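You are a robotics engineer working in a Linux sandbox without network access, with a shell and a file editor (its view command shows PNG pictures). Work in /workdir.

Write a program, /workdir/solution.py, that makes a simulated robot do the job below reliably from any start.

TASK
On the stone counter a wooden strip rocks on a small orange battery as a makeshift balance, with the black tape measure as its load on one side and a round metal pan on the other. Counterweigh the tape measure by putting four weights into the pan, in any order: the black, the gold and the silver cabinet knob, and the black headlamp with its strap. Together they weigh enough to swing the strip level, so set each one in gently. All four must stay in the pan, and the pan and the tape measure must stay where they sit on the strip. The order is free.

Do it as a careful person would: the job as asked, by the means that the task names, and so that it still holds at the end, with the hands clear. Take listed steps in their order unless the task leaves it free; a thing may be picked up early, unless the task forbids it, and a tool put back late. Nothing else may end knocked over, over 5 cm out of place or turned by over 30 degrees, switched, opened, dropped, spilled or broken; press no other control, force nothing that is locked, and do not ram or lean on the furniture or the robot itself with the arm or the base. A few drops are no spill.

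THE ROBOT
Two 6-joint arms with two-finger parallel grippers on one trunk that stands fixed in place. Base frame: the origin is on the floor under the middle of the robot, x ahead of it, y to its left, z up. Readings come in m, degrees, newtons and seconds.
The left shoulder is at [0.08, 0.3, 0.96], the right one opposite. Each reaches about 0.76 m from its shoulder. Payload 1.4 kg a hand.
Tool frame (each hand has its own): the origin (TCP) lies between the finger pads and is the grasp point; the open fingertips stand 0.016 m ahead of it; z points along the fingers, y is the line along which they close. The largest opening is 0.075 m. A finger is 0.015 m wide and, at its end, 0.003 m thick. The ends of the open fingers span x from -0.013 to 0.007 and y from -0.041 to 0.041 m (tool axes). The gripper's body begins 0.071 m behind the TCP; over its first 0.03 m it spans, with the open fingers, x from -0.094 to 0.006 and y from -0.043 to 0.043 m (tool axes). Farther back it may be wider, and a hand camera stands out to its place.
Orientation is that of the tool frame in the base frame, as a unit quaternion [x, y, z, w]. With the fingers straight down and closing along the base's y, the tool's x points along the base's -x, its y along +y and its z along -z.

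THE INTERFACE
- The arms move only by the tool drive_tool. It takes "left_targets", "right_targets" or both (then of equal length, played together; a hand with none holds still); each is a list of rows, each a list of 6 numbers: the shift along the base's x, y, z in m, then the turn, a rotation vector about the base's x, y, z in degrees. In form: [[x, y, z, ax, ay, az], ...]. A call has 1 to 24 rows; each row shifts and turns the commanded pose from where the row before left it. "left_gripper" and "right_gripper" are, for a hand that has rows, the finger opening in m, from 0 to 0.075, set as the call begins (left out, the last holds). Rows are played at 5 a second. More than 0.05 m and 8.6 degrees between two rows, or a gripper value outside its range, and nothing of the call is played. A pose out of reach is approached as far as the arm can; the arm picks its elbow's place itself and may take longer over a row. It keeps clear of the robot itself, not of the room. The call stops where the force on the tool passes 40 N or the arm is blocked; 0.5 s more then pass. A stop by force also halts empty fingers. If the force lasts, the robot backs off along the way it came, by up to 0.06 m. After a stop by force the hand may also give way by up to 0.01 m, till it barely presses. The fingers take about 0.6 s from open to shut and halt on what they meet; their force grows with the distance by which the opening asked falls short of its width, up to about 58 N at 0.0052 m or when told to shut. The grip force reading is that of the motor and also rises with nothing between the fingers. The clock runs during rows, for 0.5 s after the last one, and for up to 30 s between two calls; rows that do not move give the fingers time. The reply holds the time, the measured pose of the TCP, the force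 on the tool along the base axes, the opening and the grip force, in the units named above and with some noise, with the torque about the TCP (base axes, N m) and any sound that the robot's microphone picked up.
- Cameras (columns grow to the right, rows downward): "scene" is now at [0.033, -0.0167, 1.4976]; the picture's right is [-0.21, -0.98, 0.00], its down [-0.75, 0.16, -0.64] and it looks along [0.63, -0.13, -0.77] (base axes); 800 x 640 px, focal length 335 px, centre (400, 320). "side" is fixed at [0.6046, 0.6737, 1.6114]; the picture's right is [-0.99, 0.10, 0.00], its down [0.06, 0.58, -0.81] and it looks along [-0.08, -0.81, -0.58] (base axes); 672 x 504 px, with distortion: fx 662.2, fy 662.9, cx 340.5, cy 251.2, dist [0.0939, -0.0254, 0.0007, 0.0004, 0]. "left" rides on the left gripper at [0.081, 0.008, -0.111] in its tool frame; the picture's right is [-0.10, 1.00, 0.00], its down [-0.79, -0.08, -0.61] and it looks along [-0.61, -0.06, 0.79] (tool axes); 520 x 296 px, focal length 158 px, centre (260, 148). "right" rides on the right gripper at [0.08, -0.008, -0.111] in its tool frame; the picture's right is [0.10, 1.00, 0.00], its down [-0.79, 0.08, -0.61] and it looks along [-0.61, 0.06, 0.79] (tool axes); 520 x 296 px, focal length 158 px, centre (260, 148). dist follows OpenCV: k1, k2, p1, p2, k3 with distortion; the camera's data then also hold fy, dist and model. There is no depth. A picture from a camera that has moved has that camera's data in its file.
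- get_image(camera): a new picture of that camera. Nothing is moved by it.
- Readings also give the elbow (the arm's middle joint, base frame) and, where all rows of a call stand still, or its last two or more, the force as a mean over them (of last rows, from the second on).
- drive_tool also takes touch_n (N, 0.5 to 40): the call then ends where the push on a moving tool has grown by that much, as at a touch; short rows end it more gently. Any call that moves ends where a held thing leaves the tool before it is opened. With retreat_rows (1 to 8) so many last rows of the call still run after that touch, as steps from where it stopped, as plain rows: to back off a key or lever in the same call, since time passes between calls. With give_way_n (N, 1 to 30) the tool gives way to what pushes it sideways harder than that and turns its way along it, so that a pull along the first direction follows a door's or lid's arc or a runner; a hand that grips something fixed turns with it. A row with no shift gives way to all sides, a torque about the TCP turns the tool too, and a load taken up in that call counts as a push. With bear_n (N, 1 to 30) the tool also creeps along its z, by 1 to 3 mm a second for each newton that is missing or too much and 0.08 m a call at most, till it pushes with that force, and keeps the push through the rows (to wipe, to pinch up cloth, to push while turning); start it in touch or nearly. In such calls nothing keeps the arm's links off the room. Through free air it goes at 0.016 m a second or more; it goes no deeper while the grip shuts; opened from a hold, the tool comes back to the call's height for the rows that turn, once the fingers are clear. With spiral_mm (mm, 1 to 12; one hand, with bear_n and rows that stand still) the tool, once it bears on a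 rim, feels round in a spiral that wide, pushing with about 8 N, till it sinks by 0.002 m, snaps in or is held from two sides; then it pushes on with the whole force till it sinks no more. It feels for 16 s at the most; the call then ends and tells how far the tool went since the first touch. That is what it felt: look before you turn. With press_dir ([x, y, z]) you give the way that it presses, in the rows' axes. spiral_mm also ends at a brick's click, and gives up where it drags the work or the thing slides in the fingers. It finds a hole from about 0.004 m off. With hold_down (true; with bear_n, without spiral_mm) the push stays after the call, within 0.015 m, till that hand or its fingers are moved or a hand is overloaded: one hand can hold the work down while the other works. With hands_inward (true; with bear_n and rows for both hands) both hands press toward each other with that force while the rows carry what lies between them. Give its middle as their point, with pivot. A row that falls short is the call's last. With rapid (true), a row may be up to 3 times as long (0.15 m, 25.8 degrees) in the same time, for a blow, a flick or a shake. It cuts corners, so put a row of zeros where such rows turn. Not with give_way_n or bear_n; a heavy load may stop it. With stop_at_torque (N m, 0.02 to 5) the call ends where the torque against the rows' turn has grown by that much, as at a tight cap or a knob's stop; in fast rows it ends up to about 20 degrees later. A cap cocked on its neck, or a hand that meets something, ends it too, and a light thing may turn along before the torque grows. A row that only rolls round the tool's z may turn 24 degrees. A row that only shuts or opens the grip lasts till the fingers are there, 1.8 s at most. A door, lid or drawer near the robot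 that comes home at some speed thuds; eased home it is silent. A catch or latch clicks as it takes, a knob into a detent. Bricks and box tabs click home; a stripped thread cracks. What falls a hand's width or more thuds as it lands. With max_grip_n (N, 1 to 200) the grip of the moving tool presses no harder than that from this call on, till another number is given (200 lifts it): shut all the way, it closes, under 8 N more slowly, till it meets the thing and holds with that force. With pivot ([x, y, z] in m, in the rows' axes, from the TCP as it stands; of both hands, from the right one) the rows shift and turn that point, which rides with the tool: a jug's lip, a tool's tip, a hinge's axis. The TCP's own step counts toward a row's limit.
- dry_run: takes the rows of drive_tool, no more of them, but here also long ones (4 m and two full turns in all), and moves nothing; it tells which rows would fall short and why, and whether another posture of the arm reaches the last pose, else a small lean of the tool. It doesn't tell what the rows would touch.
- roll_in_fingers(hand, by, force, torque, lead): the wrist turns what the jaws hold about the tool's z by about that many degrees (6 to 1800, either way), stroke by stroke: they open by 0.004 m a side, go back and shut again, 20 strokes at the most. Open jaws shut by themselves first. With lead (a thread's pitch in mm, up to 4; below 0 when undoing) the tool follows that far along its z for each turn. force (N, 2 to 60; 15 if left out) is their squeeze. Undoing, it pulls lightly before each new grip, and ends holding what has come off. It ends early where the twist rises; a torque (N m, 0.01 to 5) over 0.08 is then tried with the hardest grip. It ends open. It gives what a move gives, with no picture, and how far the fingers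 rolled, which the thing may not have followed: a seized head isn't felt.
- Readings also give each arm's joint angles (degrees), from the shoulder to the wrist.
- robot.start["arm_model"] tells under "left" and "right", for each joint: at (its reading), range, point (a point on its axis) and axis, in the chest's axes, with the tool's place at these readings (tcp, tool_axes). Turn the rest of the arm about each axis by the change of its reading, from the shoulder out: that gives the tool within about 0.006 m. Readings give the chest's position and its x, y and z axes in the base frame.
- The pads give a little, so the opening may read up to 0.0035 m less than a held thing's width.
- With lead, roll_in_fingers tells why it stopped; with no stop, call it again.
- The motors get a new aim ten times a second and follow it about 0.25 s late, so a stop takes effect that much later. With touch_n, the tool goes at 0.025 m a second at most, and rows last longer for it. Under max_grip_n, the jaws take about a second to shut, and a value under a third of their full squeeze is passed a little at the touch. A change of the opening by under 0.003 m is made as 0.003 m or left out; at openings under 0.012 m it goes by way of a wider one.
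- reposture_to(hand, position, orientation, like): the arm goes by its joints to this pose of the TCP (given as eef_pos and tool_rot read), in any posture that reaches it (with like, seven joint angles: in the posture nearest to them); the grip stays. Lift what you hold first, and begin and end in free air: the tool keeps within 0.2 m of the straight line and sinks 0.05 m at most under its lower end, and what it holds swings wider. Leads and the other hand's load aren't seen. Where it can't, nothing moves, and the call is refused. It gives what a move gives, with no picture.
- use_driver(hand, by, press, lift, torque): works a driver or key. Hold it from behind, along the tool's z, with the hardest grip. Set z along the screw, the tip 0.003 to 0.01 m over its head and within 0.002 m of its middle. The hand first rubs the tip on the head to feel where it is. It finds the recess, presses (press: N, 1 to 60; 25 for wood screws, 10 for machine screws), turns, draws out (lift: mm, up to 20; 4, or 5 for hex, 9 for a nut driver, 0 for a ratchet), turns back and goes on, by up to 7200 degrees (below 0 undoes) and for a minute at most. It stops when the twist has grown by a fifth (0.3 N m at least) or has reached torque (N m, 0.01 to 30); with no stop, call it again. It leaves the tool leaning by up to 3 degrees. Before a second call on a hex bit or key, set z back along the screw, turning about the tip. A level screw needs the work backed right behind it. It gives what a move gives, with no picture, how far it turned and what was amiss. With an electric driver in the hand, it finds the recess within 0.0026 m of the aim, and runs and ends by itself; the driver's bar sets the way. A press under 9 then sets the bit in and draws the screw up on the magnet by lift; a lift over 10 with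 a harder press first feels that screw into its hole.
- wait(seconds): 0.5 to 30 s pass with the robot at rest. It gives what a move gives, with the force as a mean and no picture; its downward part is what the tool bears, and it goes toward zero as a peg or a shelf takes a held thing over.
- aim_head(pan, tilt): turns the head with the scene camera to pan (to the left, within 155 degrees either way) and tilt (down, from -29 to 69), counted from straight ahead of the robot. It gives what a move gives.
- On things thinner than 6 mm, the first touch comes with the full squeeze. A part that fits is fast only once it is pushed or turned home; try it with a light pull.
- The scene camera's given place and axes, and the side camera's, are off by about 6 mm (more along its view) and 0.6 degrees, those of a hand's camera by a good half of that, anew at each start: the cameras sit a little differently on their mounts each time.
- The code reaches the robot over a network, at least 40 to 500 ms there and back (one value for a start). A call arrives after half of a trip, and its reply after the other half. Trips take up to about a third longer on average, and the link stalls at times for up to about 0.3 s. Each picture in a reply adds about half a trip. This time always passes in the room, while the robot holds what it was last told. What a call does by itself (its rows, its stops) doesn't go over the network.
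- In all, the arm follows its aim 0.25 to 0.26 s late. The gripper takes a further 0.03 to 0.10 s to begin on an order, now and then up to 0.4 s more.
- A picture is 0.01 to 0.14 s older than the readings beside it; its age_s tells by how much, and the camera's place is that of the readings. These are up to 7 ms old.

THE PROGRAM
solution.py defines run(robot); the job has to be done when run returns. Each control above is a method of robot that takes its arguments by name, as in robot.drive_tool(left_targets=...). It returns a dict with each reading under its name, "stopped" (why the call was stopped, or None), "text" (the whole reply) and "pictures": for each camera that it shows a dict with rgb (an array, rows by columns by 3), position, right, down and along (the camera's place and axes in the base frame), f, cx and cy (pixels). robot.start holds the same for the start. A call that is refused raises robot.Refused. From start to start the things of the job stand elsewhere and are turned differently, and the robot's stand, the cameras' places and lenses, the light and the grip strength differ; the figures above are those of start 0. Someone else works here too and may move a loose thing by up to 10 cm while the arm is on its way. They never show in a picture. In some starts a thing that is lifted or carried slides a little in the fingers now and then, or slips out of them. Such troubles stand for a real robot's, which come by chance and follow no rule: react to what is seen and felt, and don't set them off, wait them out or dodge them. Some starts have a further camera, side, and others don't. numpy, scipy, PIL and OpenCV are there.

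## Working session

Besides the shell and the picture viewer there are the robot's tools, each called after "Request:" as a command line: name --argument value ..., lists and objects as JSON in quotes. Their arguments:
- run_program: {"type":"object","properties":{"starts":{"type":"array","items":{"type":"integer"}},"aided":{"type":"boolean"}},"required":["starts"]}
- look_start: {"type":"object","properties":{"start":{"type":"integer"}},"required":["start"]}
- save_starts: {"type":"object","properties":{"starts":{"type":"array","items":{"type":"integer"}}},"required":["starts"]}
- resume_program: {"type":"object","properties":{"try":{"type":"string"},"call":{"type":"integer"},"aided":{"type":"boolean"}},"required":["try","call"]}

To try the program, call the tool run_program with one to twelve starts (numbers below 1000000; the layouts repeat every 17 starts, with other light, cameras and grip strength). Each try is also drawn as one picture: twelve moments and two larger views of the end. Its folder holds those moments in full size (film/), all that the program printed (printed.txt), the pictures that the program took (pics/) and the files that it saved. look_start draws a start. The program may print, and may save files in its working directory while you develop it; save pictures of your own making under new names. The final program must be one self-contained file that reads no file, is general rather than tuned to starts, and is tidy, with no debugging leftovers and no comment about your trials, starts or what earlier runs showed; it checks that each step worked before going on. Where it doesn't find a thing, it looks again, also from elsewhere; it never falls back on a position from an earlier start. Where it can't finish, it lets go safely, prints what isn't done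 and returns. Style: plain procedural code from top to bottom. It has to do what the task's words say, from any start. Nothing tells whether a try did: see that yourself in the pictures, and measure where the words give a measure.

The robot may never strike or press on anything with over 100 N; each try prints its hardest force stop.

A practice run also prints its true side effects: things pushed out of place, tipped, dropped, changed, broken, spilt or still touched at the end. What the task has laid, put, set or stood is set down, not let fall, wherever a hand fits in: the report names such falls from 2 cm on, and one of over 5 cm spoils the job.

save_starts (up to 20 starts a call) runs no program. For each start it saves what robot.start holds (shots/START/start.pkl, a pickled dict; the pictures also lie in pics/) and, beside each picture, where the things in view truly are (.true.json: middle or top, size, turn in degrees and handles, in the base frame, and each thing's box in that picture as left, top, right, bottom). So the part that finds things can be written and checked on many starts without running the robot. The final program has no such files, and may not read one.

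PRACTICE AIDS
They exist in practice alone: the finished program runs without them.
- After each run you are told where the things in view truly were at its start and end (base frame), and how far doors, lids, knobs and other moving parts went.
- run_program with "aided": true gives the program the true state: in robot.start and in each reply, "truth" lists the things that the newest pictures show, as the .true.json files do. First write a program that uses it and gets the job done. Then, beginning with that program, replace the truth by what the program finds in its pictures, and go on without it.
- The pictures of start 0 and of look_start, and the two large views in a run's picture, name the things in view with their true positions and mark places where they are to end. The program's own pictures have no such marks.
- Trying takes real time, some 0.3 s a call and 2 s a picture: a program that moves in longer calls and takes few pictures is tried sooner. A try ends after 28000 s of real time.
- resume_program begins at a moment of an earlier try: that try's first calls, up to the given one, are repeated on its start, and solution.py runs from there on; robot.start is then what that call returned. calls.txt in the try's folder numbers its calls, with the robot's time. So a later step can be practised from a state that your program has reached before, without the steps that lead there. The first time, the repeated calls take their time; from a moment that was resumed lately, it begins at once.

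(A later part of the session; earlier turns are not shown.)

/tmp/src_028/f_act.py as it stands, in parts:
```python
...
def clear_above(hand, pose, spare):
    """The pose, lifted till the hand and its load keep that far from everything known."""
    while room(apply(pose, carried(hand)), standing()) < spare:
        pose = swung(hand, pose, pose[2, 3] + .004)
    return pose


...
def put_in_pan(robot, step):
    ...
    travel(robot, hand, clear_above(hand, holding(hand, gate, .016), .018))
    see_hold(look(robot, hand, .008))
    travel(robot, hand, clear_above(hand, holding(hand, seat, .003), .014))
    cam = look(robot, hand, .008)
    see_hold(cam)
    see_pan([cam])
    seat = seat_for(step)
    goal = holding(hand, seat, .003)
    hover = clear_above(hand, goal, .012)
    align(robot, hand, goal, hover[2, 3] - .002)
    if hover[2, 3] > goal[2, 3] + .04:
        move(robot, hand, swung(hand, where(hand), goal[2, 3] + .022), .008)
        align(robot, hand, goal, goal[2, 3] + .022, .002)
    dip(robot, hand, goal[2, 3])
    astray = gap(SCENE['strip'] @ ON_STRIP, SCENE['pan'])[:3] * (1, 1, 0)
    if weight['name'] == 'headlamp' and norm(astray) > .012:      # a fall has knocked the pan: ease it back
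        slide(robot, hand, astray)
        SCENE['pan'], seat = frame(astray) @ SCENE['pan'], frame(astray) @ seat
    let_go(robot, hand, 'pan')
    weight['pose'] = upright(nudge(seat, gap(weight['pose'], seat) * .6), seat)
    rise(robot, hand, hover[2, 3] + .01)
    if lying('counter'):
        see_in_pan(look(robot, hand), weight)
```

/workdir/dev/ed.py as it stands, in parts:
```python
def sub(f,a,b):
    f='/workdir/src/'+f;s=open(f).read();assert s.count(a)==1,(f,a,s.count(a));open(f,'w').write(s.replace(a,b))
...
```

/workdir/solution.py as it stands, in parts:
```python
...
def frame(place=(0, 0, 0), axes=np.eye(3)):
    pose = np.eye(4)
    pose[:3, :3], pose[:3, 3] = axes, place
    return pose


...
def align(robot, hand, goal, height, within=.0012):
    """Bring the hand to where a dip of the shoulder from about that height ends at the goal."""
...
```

Request:
resume_program --try "030_start116" --call 38 --aided true

```text
start 116: the program ran to its end; ended at 88 s after 0 calls; force stops 0; side effects: headlamp is still touched; picture: runs/035_start116/film.png
truly, at the start (base frame, m): cabinet knob middle [0.5, -0.036, 0.928], turned -52.0 degrees; drain pan middle [0.61, 0.15, 0.98], turned -90.0 degrees; cabinet knob middle [0.552, -0.103, 0.928], turned 103.0 degrees; cabinet knob middle [0.547, -0.182, 0.928], turned 64.0 degrees; headlamp middle [0.501, 0.092, 0.933], turned 6.0 degrees; tape measure middle [0.61, -0.19, 0.953], turned -90.0 degrees; lamp bracket middle [0.751, 0.326, 0.935], turned -70.0 degrees; nine volt battery middle [0.61, -0.03, 0.923], turned 0.0 degrees; marked trim strip middle [0.61, -0.031, 0.939], turned -90.0 degrees
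truly, at the end (base frame, m): cabinet knob middle [0.5, -0.036, 0.928], turned -52.0 degrees; drain pan middle [0.61, 0.15, 0.98], turned -90.0 degrees; cabinet knob middle [0.552, -0.103, 0.928], turned 103.0 degrees; cabinet knob middle [0.547, -0.182, 0.928], turned 64.0 degrees; headlamp middle [0.6, 0.153, 1.038], turned 77.0 degrees; tape measure middle [0.61, -0.19, 0.953], turned -90.0 degrees; marked trim strip middle [0.61, -0.031, 0.939], turned -90.0 degrees; nine volt battery middle [0.61, -0.03, 0.923], turned 0.0 degrees; pendant lamp middle [0.75, 0.106, 1.662], turned -90.0 degrees; lamp bracket middle [0.751, 0.326, 0.935], turned -70.0 degrees
[[0.628, 0.1503, 1.046], [0.086, 0.896, -0.051, 0.432], [12.3, -2.1, 3.9]]
```

```bash
cd /workdir; cp dev/clean_028.py solution.py
```

```text
(no output)
```

```bash
cd /workdir; python3 - <<'E'
exec(open('/workdir/dev/ed.py').read())
sub('f_act.py',"""    hover = clear_above(hand, goal, .012)
    align(robot, hand, goal, hover[2, 3] - .002)
    if hover[2, 3] > goal[2, 3] + .04:
""","""    hover, lamp = clear_above(hand, goal, .012), weight['name'] == 'headlamp'
    entry = frame(seat[:3, 0] * .004 * lamp) @ goal      # a dip runs on an arc: keep the strap off the near rim
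    align(robot, hand, entry, hover[2, 3] - .002)
    if lamp or hover[2, 3] > goal[2, 3] + .04:
""")
sub('f_act.py',"""    if weight['name'] == 'headlamp' and norm(astray) > .012:      # a fall has knocked the pan: ease it back
""","""    if lamp and norm(astray) > .012:                     # a fall has knocked the pan: ease it back
""")
E
dev/build.sh; diff dev/clean_028.py solution.py; cp solution.py dev/clean_036.py
```

```text
1192 solution.py
1051,1053c1051,1054
<     hover = clear_above(hand, goal, .012)
<     align(robot, hand, goal, hover[2, 3] - .002)
<     if hover[2, 3] > goal[2, 3] + .04:
---
>     hover, lamp = clear_above(hand, goal, .012), weight['name'] == 'headlamp'
>     entry = frame(seat[:3, 0] * .004 * lamp) @ goal      # a dip runs on an arc: keep the strap off the near rim
>     align(robot, hand, entry, hover[2, 3] - .002)
>     if lamp or hover[2, 3] > goal[2, 3] + .04:
1058c1059
<     if weight['name'] == 'headlamp' and norm(astray) > .012:      # a fall has knocked the pan: ease it back
---
>     if lamp and norm(astray) > .012:                     # a fall has knocked the pan: ease it back
```

Request:
run_program --starts '[118,119,120,121,122,123]'

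```text
start 118: the program ran to its end; ended at 689 s after 304 calls; force stops 0; side effects: none; picture: runs/036_start118/film.png
truly, at the start (base frame, m): cabinet knob middle [0.647, -0.146, 0.928], turned 83.0 degrees; drain pan middle [0.71, 0.1, 0.98], turned -90.0 degrees; cabinet knob middle [0.582, -0.212, 0.928], turned 31.0 degrees; cabinet knob middle [0.625, -0.324, 0.928], turned 44.0 degrees; headlamp middle [0.612, -0.058, 0.933], turned -6.0 degrees; tape measure middle [0.71, -0.24, 0.953], turned -90.0 degrees; cap nut middle [0.772, 0.337, 0.919], turned -90.0 degrees; cap nut middle [0.781, 0.314, 0.919], turned -90.0 degrees; nine volt battery middle [0.71, -0.08, 0.923], turned 0.0 degrees; marked trim strip middle [0.71, -0.081, 0.939], turned -90.0 degrees
truly, at the end (base frame, m): cabinet knob middle [0.713, 0.13, 0.989], turned 113.0 degrees; drain pan middle [0.709, 0.103, 0.968], turned -90.0 degrees; cabinet knob middle [0.701, 0.093, 0.988], turned 64.0 degrees; cabinet knob middle [0.683, 0.119, 0.988], turned 84.0 degrees; headlamp middle [0.706, 0.109, 0.967], turned 72.0 degrees; tape measure middle [0.71, -0.239, 0.963], turned -90.0 degrees
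truly, parts that move: pliers handle turns from 0 (shut) to 30 (open) degrees: 0 at the start, 0 to 0 on the way, 0 at the end
Done: the weights are in the pan and the strip has swung level.

start 119: the program ran to its end; ended at 294 s after 166 calls; force stops 0; side effects: none; picture: runs/036_start119/film.png
truly, at the start (base frame, m): cabinet knob middle [0.583, -0.084, 0.928], turned 121.0 degrees; drain pan middle [0.71, 0.1, 0.98], turned -90.0 degrees; cabinet knob middle [0.599, -0.151, 0.928], turned -164.0 degrees; cabinet knob middle [0.61, -0.317, 0.928], turned -93.0 degrees; headlamp middle [0.588, 0.037, 0.933], turned 112.0 degrees; tape measure middle [0.71, -0.24, 0.953], turned -90.0 degrees; cap nut middle [0.772, 0.337, 0.919], turned -90.0 degrees; nine volt battery middle [0.71, -0.08, 0.923], turned 0.0 degrees; marked trim strip middle [0.71, -0.081, 0.939], turned -90.0 degrees; cap nut middle [0.781, 0.314, 0.919], turned -90.0 degrees
truly, at the end (base frame, m): cabinet knob middle [0.714, 0.132, 0.989], turned 136.0 degrees; drain pan middle [0.709, 0.105, 0.968], turned -90.0 degrees; cabinet knob middle [0.703, 0.095, 0.988], turned -139.0 degrees; cabinet knob middle [0.684, 0.121, 0.988], turned -59.0 degrees; headlamp middle [0.705, 0.108, 0.967], turned 71.0 degrees; tape measure middle [0.71, -0.239, 0.963], turned -90.0 degrees
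truly, parts that move: pliers handle turns from 0 (shut) to 30 (open) degrees: 0 at the start, 0 to 0 on the way, 0 at the end
Done: the weights are in the pan and the strip has swung level.

start 120: the program ran to its end; ended at 466 s after 244 calls; force stops 0; side effects: none; picture: runs/036_start120/film.png
truly, at the start (base frame, m): cabinet knob middle [0.554, -0.011, 0.928], turned -96.0 degrees; drain pan middle [0.66, 0.15, 0.98], turned -90.0 degrees; cabinet knob middle [0.551, -0.161, 0.928], turned 13.0 degrees; cabinet knob middle [0.529, -0.237, 0.928], turned -32.0 degrees; headlamp middle [0.557, 0.06, 0.933], turned -90.0 degrees; tape measure middle [0.66, -0.19, 0.953], turned -90.0 degrees; cap nut middle [0.722, 0.387, 0.919], turned -90.0 degrees; cap nut middle [0.731, 0.364, 0.919], turned -90.0 degrees; nine volt battery middle [0.66, -0.03, 0.923], turned 0.0 degrees; marked trim strip middle [0.66, -0.031, 0.939], turned -90.0 degrees; lamp bracket middle [0.801, 0.326, 0.935], turned -70.0 degrees
truly, at the end (base frame, m): cabinet knob middle [0.661, 0.178, 0.989], turned -79.0 degrees; drain pan middle [0.659, 0.153, 0.968], turned -90.0 degrees; cabinet knob middle [0.654, 0.141, 0.988], turned 39.0 degrees; cabinet knob middle [0.631, 0.167, 0.988], turned 14.0 degrees; headlamp middle [0.655, 0.155, 0.967], turned 75.0 degrees; tape measure middle [0.66, -0.189, 0.962], turned -90.0 degrees
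Looking again, because the left hand was stopped: stopped in row 3 (left hand): the held thing left the tool; the commanded pose is now the measured one.
Done: the weights are in the pan and the strip has swung level.

start 121: the program ran to its end; ended at 283 s after 166 calls; force stops 0; side effects: none; picture: runs/036_start121/film.png
truly, at the start (base frame, m): cabinet knob middle [0.541, 0.031, 0.928], turned 28.0 degrees; drain pan middle [0.66, 0.2, 0.98], turned -90.0 degrees; cabinet knob middle [0.557, -0.032, 0.928], turned 137.0 degrees; cabinet knob middle [0.582, -0.136, 0.928], turned -177.0 degrees; headlamp middle [0.554, 0.128, 0.933], turned 3.0 degrees; tape measure middle [0.66, -0.14, 0.953], turned -90.0 degrees; cap nut middle [0.731, 0.414, 0.919], turned -90.0 degrees; cap nut middle [0.722, 0.437, 0.919], turned -90.0 degrees; nine volt battery middle [0.66, 0.02, 0.923], turned 0.0 degrees; marked trim strip middle [0.66, 0.019, 0.939], turned -90.0 degrees; lamp bracket middle [0.801, 0.376, 0.935], turned -70.0 degrees
truly, at the end (base frame, m): cabinet knob middle [0.666, 0.233, 0.989], turned 48.0 degrees; drain pan middle [0.667, 0.205, 0.968], turned -87.0 degrees; cabinet knob middle [0.665, 0.194, 0.988], turned 157.0 degrees; cabinet knob middle [0.638, 0.217, 0.988], turned -157.0 degrees; headlamp middle [0.662, 0.207, 0.967], turned 81.0 degrees; tape measure middle [0.659, -0.139, 0.963], turned -90.0 degrees; cap nut middle [0.722, 0.437, 0.919], turned -90.0 degrees; cap nut middle [0.731, 0.414, 0.919], turned -90.0 degrees
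Done: the weights are in the pan and the strip has swung level.

start 122: the program ran to its end; ended at 310 s after 172 calls; force stops 0; side effects: none; picture: runs/036_start122/film.png
truly, at the start (base frame, m): cabinet knob middle [0.48, -0.076, 0.928], turned -66.0 degrees; drain pan middle [0.61, 0.15, 0.98], turned -90.0 degrees; cabinet knob middle [0.551, -0.11, 0.928], turned 71.0 degrees; cabinet knob middle [0.506, -0.186, 0.928], turned 134.0 degrees; headlamp middle [0.513, 0.033, 0.933], turned -179.0 degrees; tape measure middle [0.61, -0.19, 0.953], turned -90.0 degrees; cap nut middle [0.672, 0.387, 0.919], turned -90.0 degrees; cap nut middle [0.681, 0.364, 0.919], turned -90.0 degrees; nine volt battery middle [0.61, -0.03, 0.923], turned 0.0 degrees; marked trim strip middle [0.61, -0.031, 0.939], turned -90.0 degrees; lamp bracket middle [0.751, 0.326, 0.935], turned -70.0 degrees
truly, at the end (base frame, m): cabinet knob middle [0.619, 0.178, 0.989], turned -40.0 degrees; drain pan middle [0.613, 0.153, 0.968], turned -90.0 degrees; cabinet knob middle [0.608, 0.141, 0.988], turned 77.0 degrees; cabinet knob middle [0.589, 0.167, 0.989], turned 171.0 degrees; headlamp middle [0.61, 0.154, 0.967], turned 73.0 degrees; tape measure middle [0.61, -0.189, 0.962], turned -90.0 degrees; cap nut middle [0.672, 0.387, 0.919], turned -90.0 degrees; cap nut middle [0.681, 0.364, 0.919], turned -90.0 degrees
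Done: the weights are in the pan and the strip has swung level.

start 123: the program ran to its end; ended at 377 s after 206 calls; force stops 0; side effects: none; picture: runs/036_start123/film.png
truly, at the start (base frame, m): cabinet knob middle [0.531, -0.039, 0.928], turned 35.0 degrees; drain pan middle [0.61, 0.15, 0.98], turned -90.0 degrees; cabinet knob middle [0.519, -0.146, 0.928], turned -37.0 degrees; cabinet knob middle [0.541, -0.215, 0.928], turned -93.0 degrees; headlamp middle [0.507, 0.06, 0.933], turned -90.0 degrees; tape measure middle [0.61, -0.19, 0.953], turned -90.0 degrees; lamp bracket middle [0.751, 0.326, 0.935], turned -70.0 degrees; nine volt battery middle [0.61, -0.03, 0.923], turned 0.0 degrees; marked trim strip middle [0.61, -0.031, 0.939], turned -90.0 degrees
truly, at the end (base frame, m): cabinet knob middle [0.612, 0.177, 0.989], turned 51.0 degrees; drain pan middle [0.61, 0.153, 0.968], turned -90.0 degrees; cabinet knob middle [0.608, 0.139, 0.988], turned -9.0 degrees; cabinet knob middle [0.582, 0.163, 0.989], turned -57.0 degrees; headlamp middle [0.607, 0.157, 0.967], turned 77.0 degrees; tape measure middle [0.61, -0.189, 0.962], turned -90.0 degrees; cap nut middle [0.672, 0.387, 0.919], turned -90.0 degrees; cap nut middle [0.681, 0.364, 0.919], turned -90.0 degrees
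truly, parts that move: pliers handle turns from 0 (shut) to 30 (open) degrees: 0 at the start, 0 to 0 on the way, 0 at the end
Done: the weights are in the pan and the strip has swung level.
```

Request:
run_program --starts '[124,125,126,127,128,129]'

```text
start 124: the program ran to its end; ended at 469 s after 244 calls; force stops 0; side effects: none; picture: runs/037_start124/film.png
truly, at the start (base frame, m): cabinet knob middle [0.583, -0.075, 0.928], turned 63.0 degrees; drain pan middle [0.66, 0.15, 0.98], turned -90.0 degrees; cabinet knob middle [0.542, -0.134, 0.928], turned -33.0 degrees; cabinet knob middle [0.568, -0.265, 0.928], turned 146.0 degrees; headlamp middle [0.54, 0.086, 0.933], turned -80.0 degrees; tape measure middle [0.66, -0.19, 0.953], turned -90.0 degrees; cap nut middle [0.722, 0.387, 0.919], turned -90.0 degrees; cap nut middle [0.731, 0.364, 0.919], turned -90.0 degrees; nine volt battery middle [0.66, -0.03, 0.923], turned 0.0 degrees; marked trim strip middle [0.66, -0.031, 0.939], turned -90.0 degrees; lamp bracket middle [0.801, 0.326, 0.935], turned -70.0 degrees
truly, at the end (base frame, m): cabinet knob middle [0.664, 0.18, 0.988], turned 78.0 degrees; drain pan middle [0.661, 0.155, 0.968], turned -88.0 degrees; cabinet knob middle [0.657, 0.145, 0.988], turned -5.0 degrees; cabinet knob middle [0.634, 0.169, 0.988], turned -170.0 degrees; headlamp middle [0.658, 0.159, 0.967], turned 77.0 degrees; tape measure middle [0.66, -0.189, 0.963], turned -90.0 degrees; cap nut middle [0.722, 0.387, 0.919], turned -90.0 degrees
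truly, parts that move: pliers handle turns from 0 (shut) to 30 (open) degrees: 0 at the start, 0 to 0 on the way, 0 at the end
Looking again, because the headlamp is not seen where it was.
Done: the weights are in the pan and the strip has swung level.

start 125: the program ran to its end; ended at 339 s after 191 calls; force stops 0; side effects: none; picture: runs/037_start125/film.png
truly, at the start (base frame, m): cabinet knob middle [0.525, -0.059, 0.928], turned -77.0 degrees; drain pan middle [0.66, 0.15, 0.98], turned -90.0 degrees; cabinet knob middle [0.586, -0.08, 0.928], turned 121.0 degrees; cabinet knob middle [0.565, -0.274, 0.928], turned 168.0 degrees; headlamp middle [0.586, 0.03, 0.933], turned 5.0 degrees; tape measure middle [0.66, -0.19, 0.953], turned -90.0 degrees; nine volt battery middle [0.66, -0.03, 0.923], turned 0.0 degrees; marked trim strip middle [0.66, -0.031, 0.939], turned -90.0 degrees; lamp bracket middle [0.801, 0.326, 0.935], turned -70.0 degrees
truly, at the end (base frame, m): cabinet knob middle [0.658, 0.18, 0.989], turned -51.0 degrees; drain pan middle [0.659, 0.155, 0.968], turned -88.0 degrees; cabinet knob middle [0.656, 0.142, 0.988], turned 138.0 degrees; cabinet knob middle [0.629, 0.165, 0.988], turned -136.0 degrees; headlamp middle [0.657, 0.158, 0.967], turned 74.0 degrees; tape measure middle [0.658, -0.189, 0.963], turned -91.0 degrees
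truly, parts that move: pliers handle turns from 0 (shut) to 30 (open) degrees: 0 at the start, 0 to 0 on the way, 0 at the end
Done: the weights are in the pan and the strip has swung level.

start 126: the program ran to its end; ended at 762 s after 362 calls; force stops 0; side effects: none; picture: runs/037_start126/film.png
truly, at the start (base frame, m): cabinet knob middle [0.556, -0.008, 0.928], turned -167.0 degrees; drain pan middle [0.66, 0.15, 0.98], turned -90.0 degrees; cabinet knob middle [0.514, -0.123, 0.928], turned 76.0 degrees; cabinet knob middle [0.55, -0.18, 0.928], turned 78.0 degrees; headlamp middle [0.557, 0.06, 0.933], turned -90.0 degrees; tape measure middle [0.66, -0.19, 0.953], turned -90.0 degrees; cap nut middle [0.722, 0.387, 0.919], turned -90.0 degrees; cap nut middle [0.731, 0.364, 0.919], turned -90.0 degrees; nine volt battery middle [0.66, -0.03, 0.923], turned 0.0 degrees; marked trim strip middle [0.66, -0.031, 0.939], turned -90.0 degrees; lamp bracket middle [0.801, 0.326, 0.935], turned -70.0 degrees
truly, at the end (base frame, m): cabinet knob middle [0.667, 0.171, 0.992], turned -149.0 degrees; drain pan middle [0.663, 0.147, 0.971], turned -90.0 degrees; cabinet knob middle [0.658, 0.133, 0.991], turned 101.0 degrees; cabinet knob middle [0.638, 0.158, 0.991], turned 105.0 degrees; headlamp middle [0.66, 0.15, 0.97], turned 78.0 degrees; tape measure middle [0.659, -0.189, 0.96], turned -90.0 degrees; cap nut middle [0.722, 0.387, 0.919], turned -90.0 degrees
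Looking again, because the headlamp is not seen where it was.
Looking again, because the left hand was stopped: stopped in row 1 (left hand): the held thing left the tool; the commanded pose is now the measured one.
Looking again, because the left hand was stopped: stopped in row 1 (left hand): the held thing left the tool; the commanded pose is now the measured one.
Looking again, because the left hand was stopped: stopped in row 5 (left hand): the held thing left the tool; the commanded pose is now the measured one.
Done: the weights are in the pan and the strip has swung level.

start 127: the program ran to its end; ended at 292 s after 166 calls; force stops 0; side effects: none; picture: runs/037_start127/film.png
truly, at the start (base frame, m): cabinet knob middle [0.57, -0.031, 0.928], turned 83.0 degrees; drain pan middle [0.66, 0.15, 0.98], turned -90.0 degrees; cabinet knob middle [0.549, -0.165, 0.928], turned 17.0 degrees; cabinet knob middle [0.567, -0.305, 0.928], turned -41.0 degrees; headlamp middle [0.575, 0.04, 0.933], turned 82.0 degrees; tape measure middle [0.66, -0.19, 0.953], turned -90.0 degrees; nine volt battery middle [0.66, -0.03, 0.923], turned 0.0 degrees; marked trim strip middle [0.66, -0.031, 0.939], turned -90.0 degrees; lamp bracket middle [0.801, 0.326, 0.935], turned -70.0 degrees
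truly, at the end (base frame, m): cabinet knob middle [0.663, 0.179, 0.989], turned 99.0 degrees; drain pan middle [0.66, 0.154, 0.968], turned -89.0 degrees; cabinet knob middle [0.651, 0.141, 0.988], turned 43.0 degrees; cabinet knob middle [0.633, 0.167, 0.988], turned 7.0 degrees; headlamp middle [0.658, 0.159, 0.967], turned 77.0 degrees; tape measure middle [0.659, -0.189, 0.963], turned -90.0 degrees; cap nut middle [0.722, 0.387, 0.919], turned -90.0 degrees
truly, parts that move: pliers handle turns from 0 (shut) to 30 (open) degrees: 0 at the start, 0 to 0 on the way, 0 at the end
Done: the weights are in the pan and the strip has swung level.

start 128: the program ran to its end; ended at 454 s after 238 calls; force stops 0; side effects: none; picture: runs/037_start128/film.png
truly, at the start (base frame, m): cabinet knob middle [0.572, -0.11, 0.928], turned 164.0 degrees; drain pan middle [0.66, 0.1, 0.98], turned -90.0 degrees; cabinet knob middle [0.574, -0.18, 0.928], turned 60.0 degrees; cabinet knob middle [0.554, -0.356, 0.928], turned -120.0 degrees; headlamp middle [0.574, -0.015, 0.933], turned -15.0 degrees; tape measure middle [0.66, -0.24, 0.953], turned -90.0 degrees; nine volt battery middle [0.66, -0.08, 0.923], turned 0.0 degrees; marked trim strip middle [0.66, -0.081, 0.939], turned -90.0 degrees; lamp bracket middle [0.801, 0.276, 0.935], turned -70.0 degrees
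truly, at the end (base frame, m): cabinet knob middle [0.669, 0.128, 0.989], turned -177.0 degrees; drain pan middle [0.662, 0.102, 0.968], turned -90.0 degrees; cabinet knob middle [0.652, 0.092, 0.988], turned 79.0 degrees; cabinet knob middle [0.638, 0.12, 0.989], turned -70.0 degrees; headlamp middle [0.659, 0.107, 0.967], turned 71.0 degrees; tape measure middle [0.659, -0.239, 0.962], turned -90.0 degrees
Looking again, because the headlamp is not seen where it was.
Done: the weights are in the pan and the strip has swung level.

start 129: the program ran to its end; ended at 573 s after 279 calls; force stops 0; side effects: none; picture: runs/037_start129/film.png
truly, at the start (base frame, m): cabinet knob middle [0.521, 0.011, 0.928], turned -30.0 degrees; drain pan middle [0.66, 0.2, 0.98], turned -90.0 degrees; cabinet knob middle [0.537, -0.084, 0.928], turned 6.0 degrees; cabinet knob middle [0.591, -0.193, 0.928], turned 156.0 degrees; headlamp middle [0.534, 0.128, 0.933], turned 17.0 degrees; tape measure middle [0.66, -0.14, 0.953], turned -90.0 degrees; cap nut middle [0.731, 0.414, 0.919], turned -90.0 degrees; cap nut middle [0.722, 0.437, 0.919], turned -90.0 degrees; nine volt battery middle [0.66, 0.02, 0.923], turned 0.0 degrees; marked trim strip middle [0.66, 0.019, 0.939], turned -90.0 degrees; lamp bracket middle [0.801, 0.376, 0.935], turned -70.0 degrees
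truly, at the end (base frame, m): cabinet knob middle [0.659, 0.227, 0.995], turned -9.0 degrees; drain pan middle [0.662, 0.202, 0.968], turned -91.0 degrees; cabinet knob middle [0.658, 0.192, 0.996], turned 36.0 degrees; cabinet knob middle [0.629, 0.21, 0.991], turned -162.0 degrees; headlamp middle [0.657, 0.206, 0.964], turned -101.0 degrees; tape measure middle [0.659, -0.139, 0.962], turned -91.0 degrees; cap nut middle [0.722, 0.437, 0.919], turned -90.0 degrees; cap nut middle [0.731, 0.414, 0.919], turned -90.0 degrees
truly, parts that move: pliers handle turns from 0 (shut) to 30 (open) degrees: 0 at the start, 0 to 0 on the way, 0 at the end
Looking again, because the left hand was stopped: stopped in row 5 (left hand): the held thing left the tool; the commanded pose is now the measured one.
Looking again, because the left hand was stopped: stopped in row 1 (left hand): the held thing left the tool; the commanded pose is now the measured one.
Done: the weights are in the pan and the strip has swung level.
```

```bash
cd /workdir; cmp solution.py dev/clean_036.py && cmp solution.py runs/037_start129/solution.py && echo "solution.py is the validated file"; python3 - <<'E'
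import glob,cv2,numpy as np
print('126 slope from pan/tape heights: %.1f deg'%np.degrees(np.arctan(((.971-.968)+(.9625-.960))/.342)))
ims=[]
for d in sorted(glob.glob('/workdir/runs/03[67]_*')):
    p=sorted(glob.glob(d+'/pics/*_left.png'))[-2]
    im=cv2.imread(p)[::-1,::-1][105:205,175:385]
    im=cv2.resize(im,(420,200),interpolation=cv2.INTER_CUBIC)
    cv2.putText(im,d[-3:],(4,18),0,.6,(0,255,255),2);ims.append(im)
cv2.imwrite('/workdir/v/a.png',np.vstack([np.hstack(ims[i:i+3]) for i in range(0,12,3)]))
E
grep -nE "note\(|open\(|pickle|truth|start [0-9]" solution.py; awk 'length>120' solution.py | wc -l; sed -n '/^def run/,$p' solution.py
```

```text
solution.py is the validated file
126 slope from pan/tape heights: 0.9 deg
0
def run(robot):
    """Survey and fill by turns, till a survey shows the counter cleared and the strip swung level."""
    READINGS.update(robot.start)
    for attempt in range(14):
        try:
            if SCENE:
                free_hands(robot)
            else:
                prepare(robot)
            cams = view_counter(robot, attempt)
            see_pan(cams)
            if SCENE['dropped']:
                see_strip(cams)
            find_weights(cams)
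            if SCENE['slope'] < TIPPED and lying('pan') and not lying('counter'):
                free_hands(robot)
                print('Done: the weights are in the pan and the strip has swung level.')
                return
            fill_pan(robot)
        except (Trouble, robot.Refused) as trouble:
            print(f'Looking again, because {trouble}.')
    if SCENE:
        give_up(robot)
    else:
        print('Not done: the balance was not found, and no weight was moved.')
```

View /workdir/v/a.png

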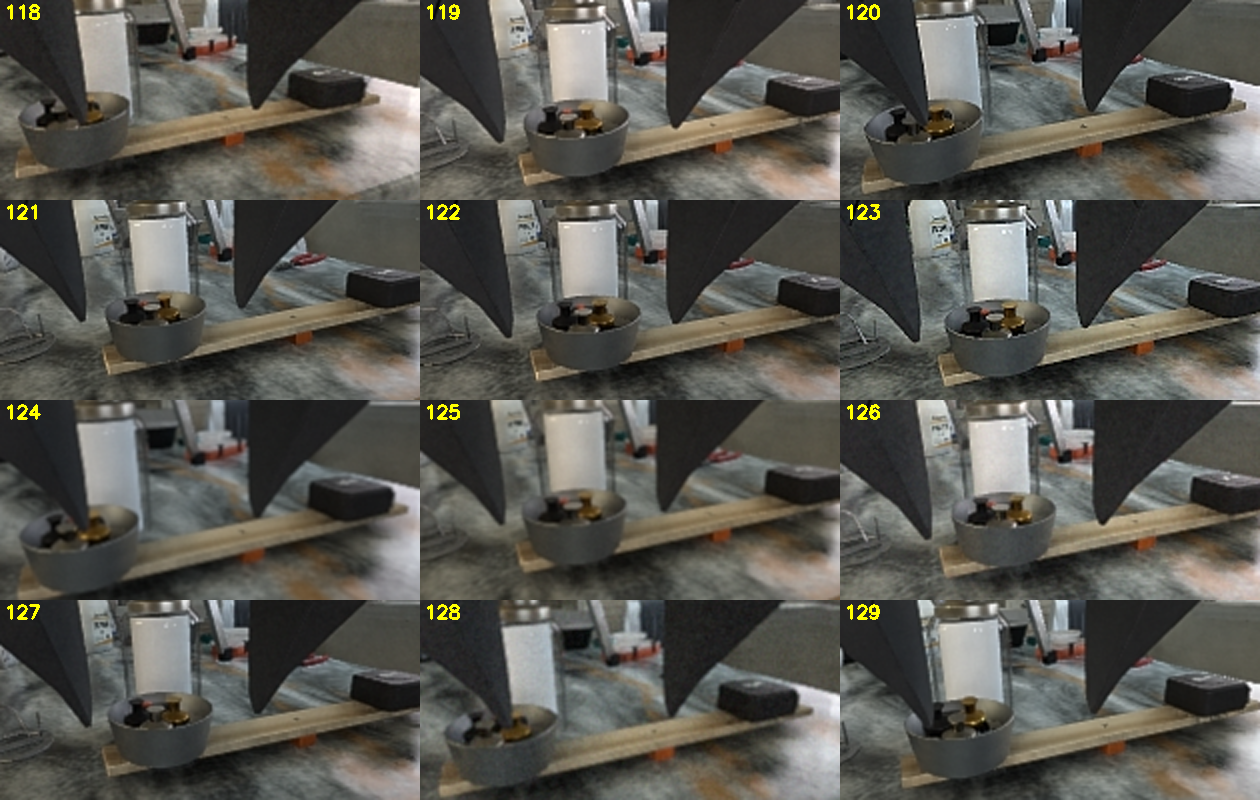

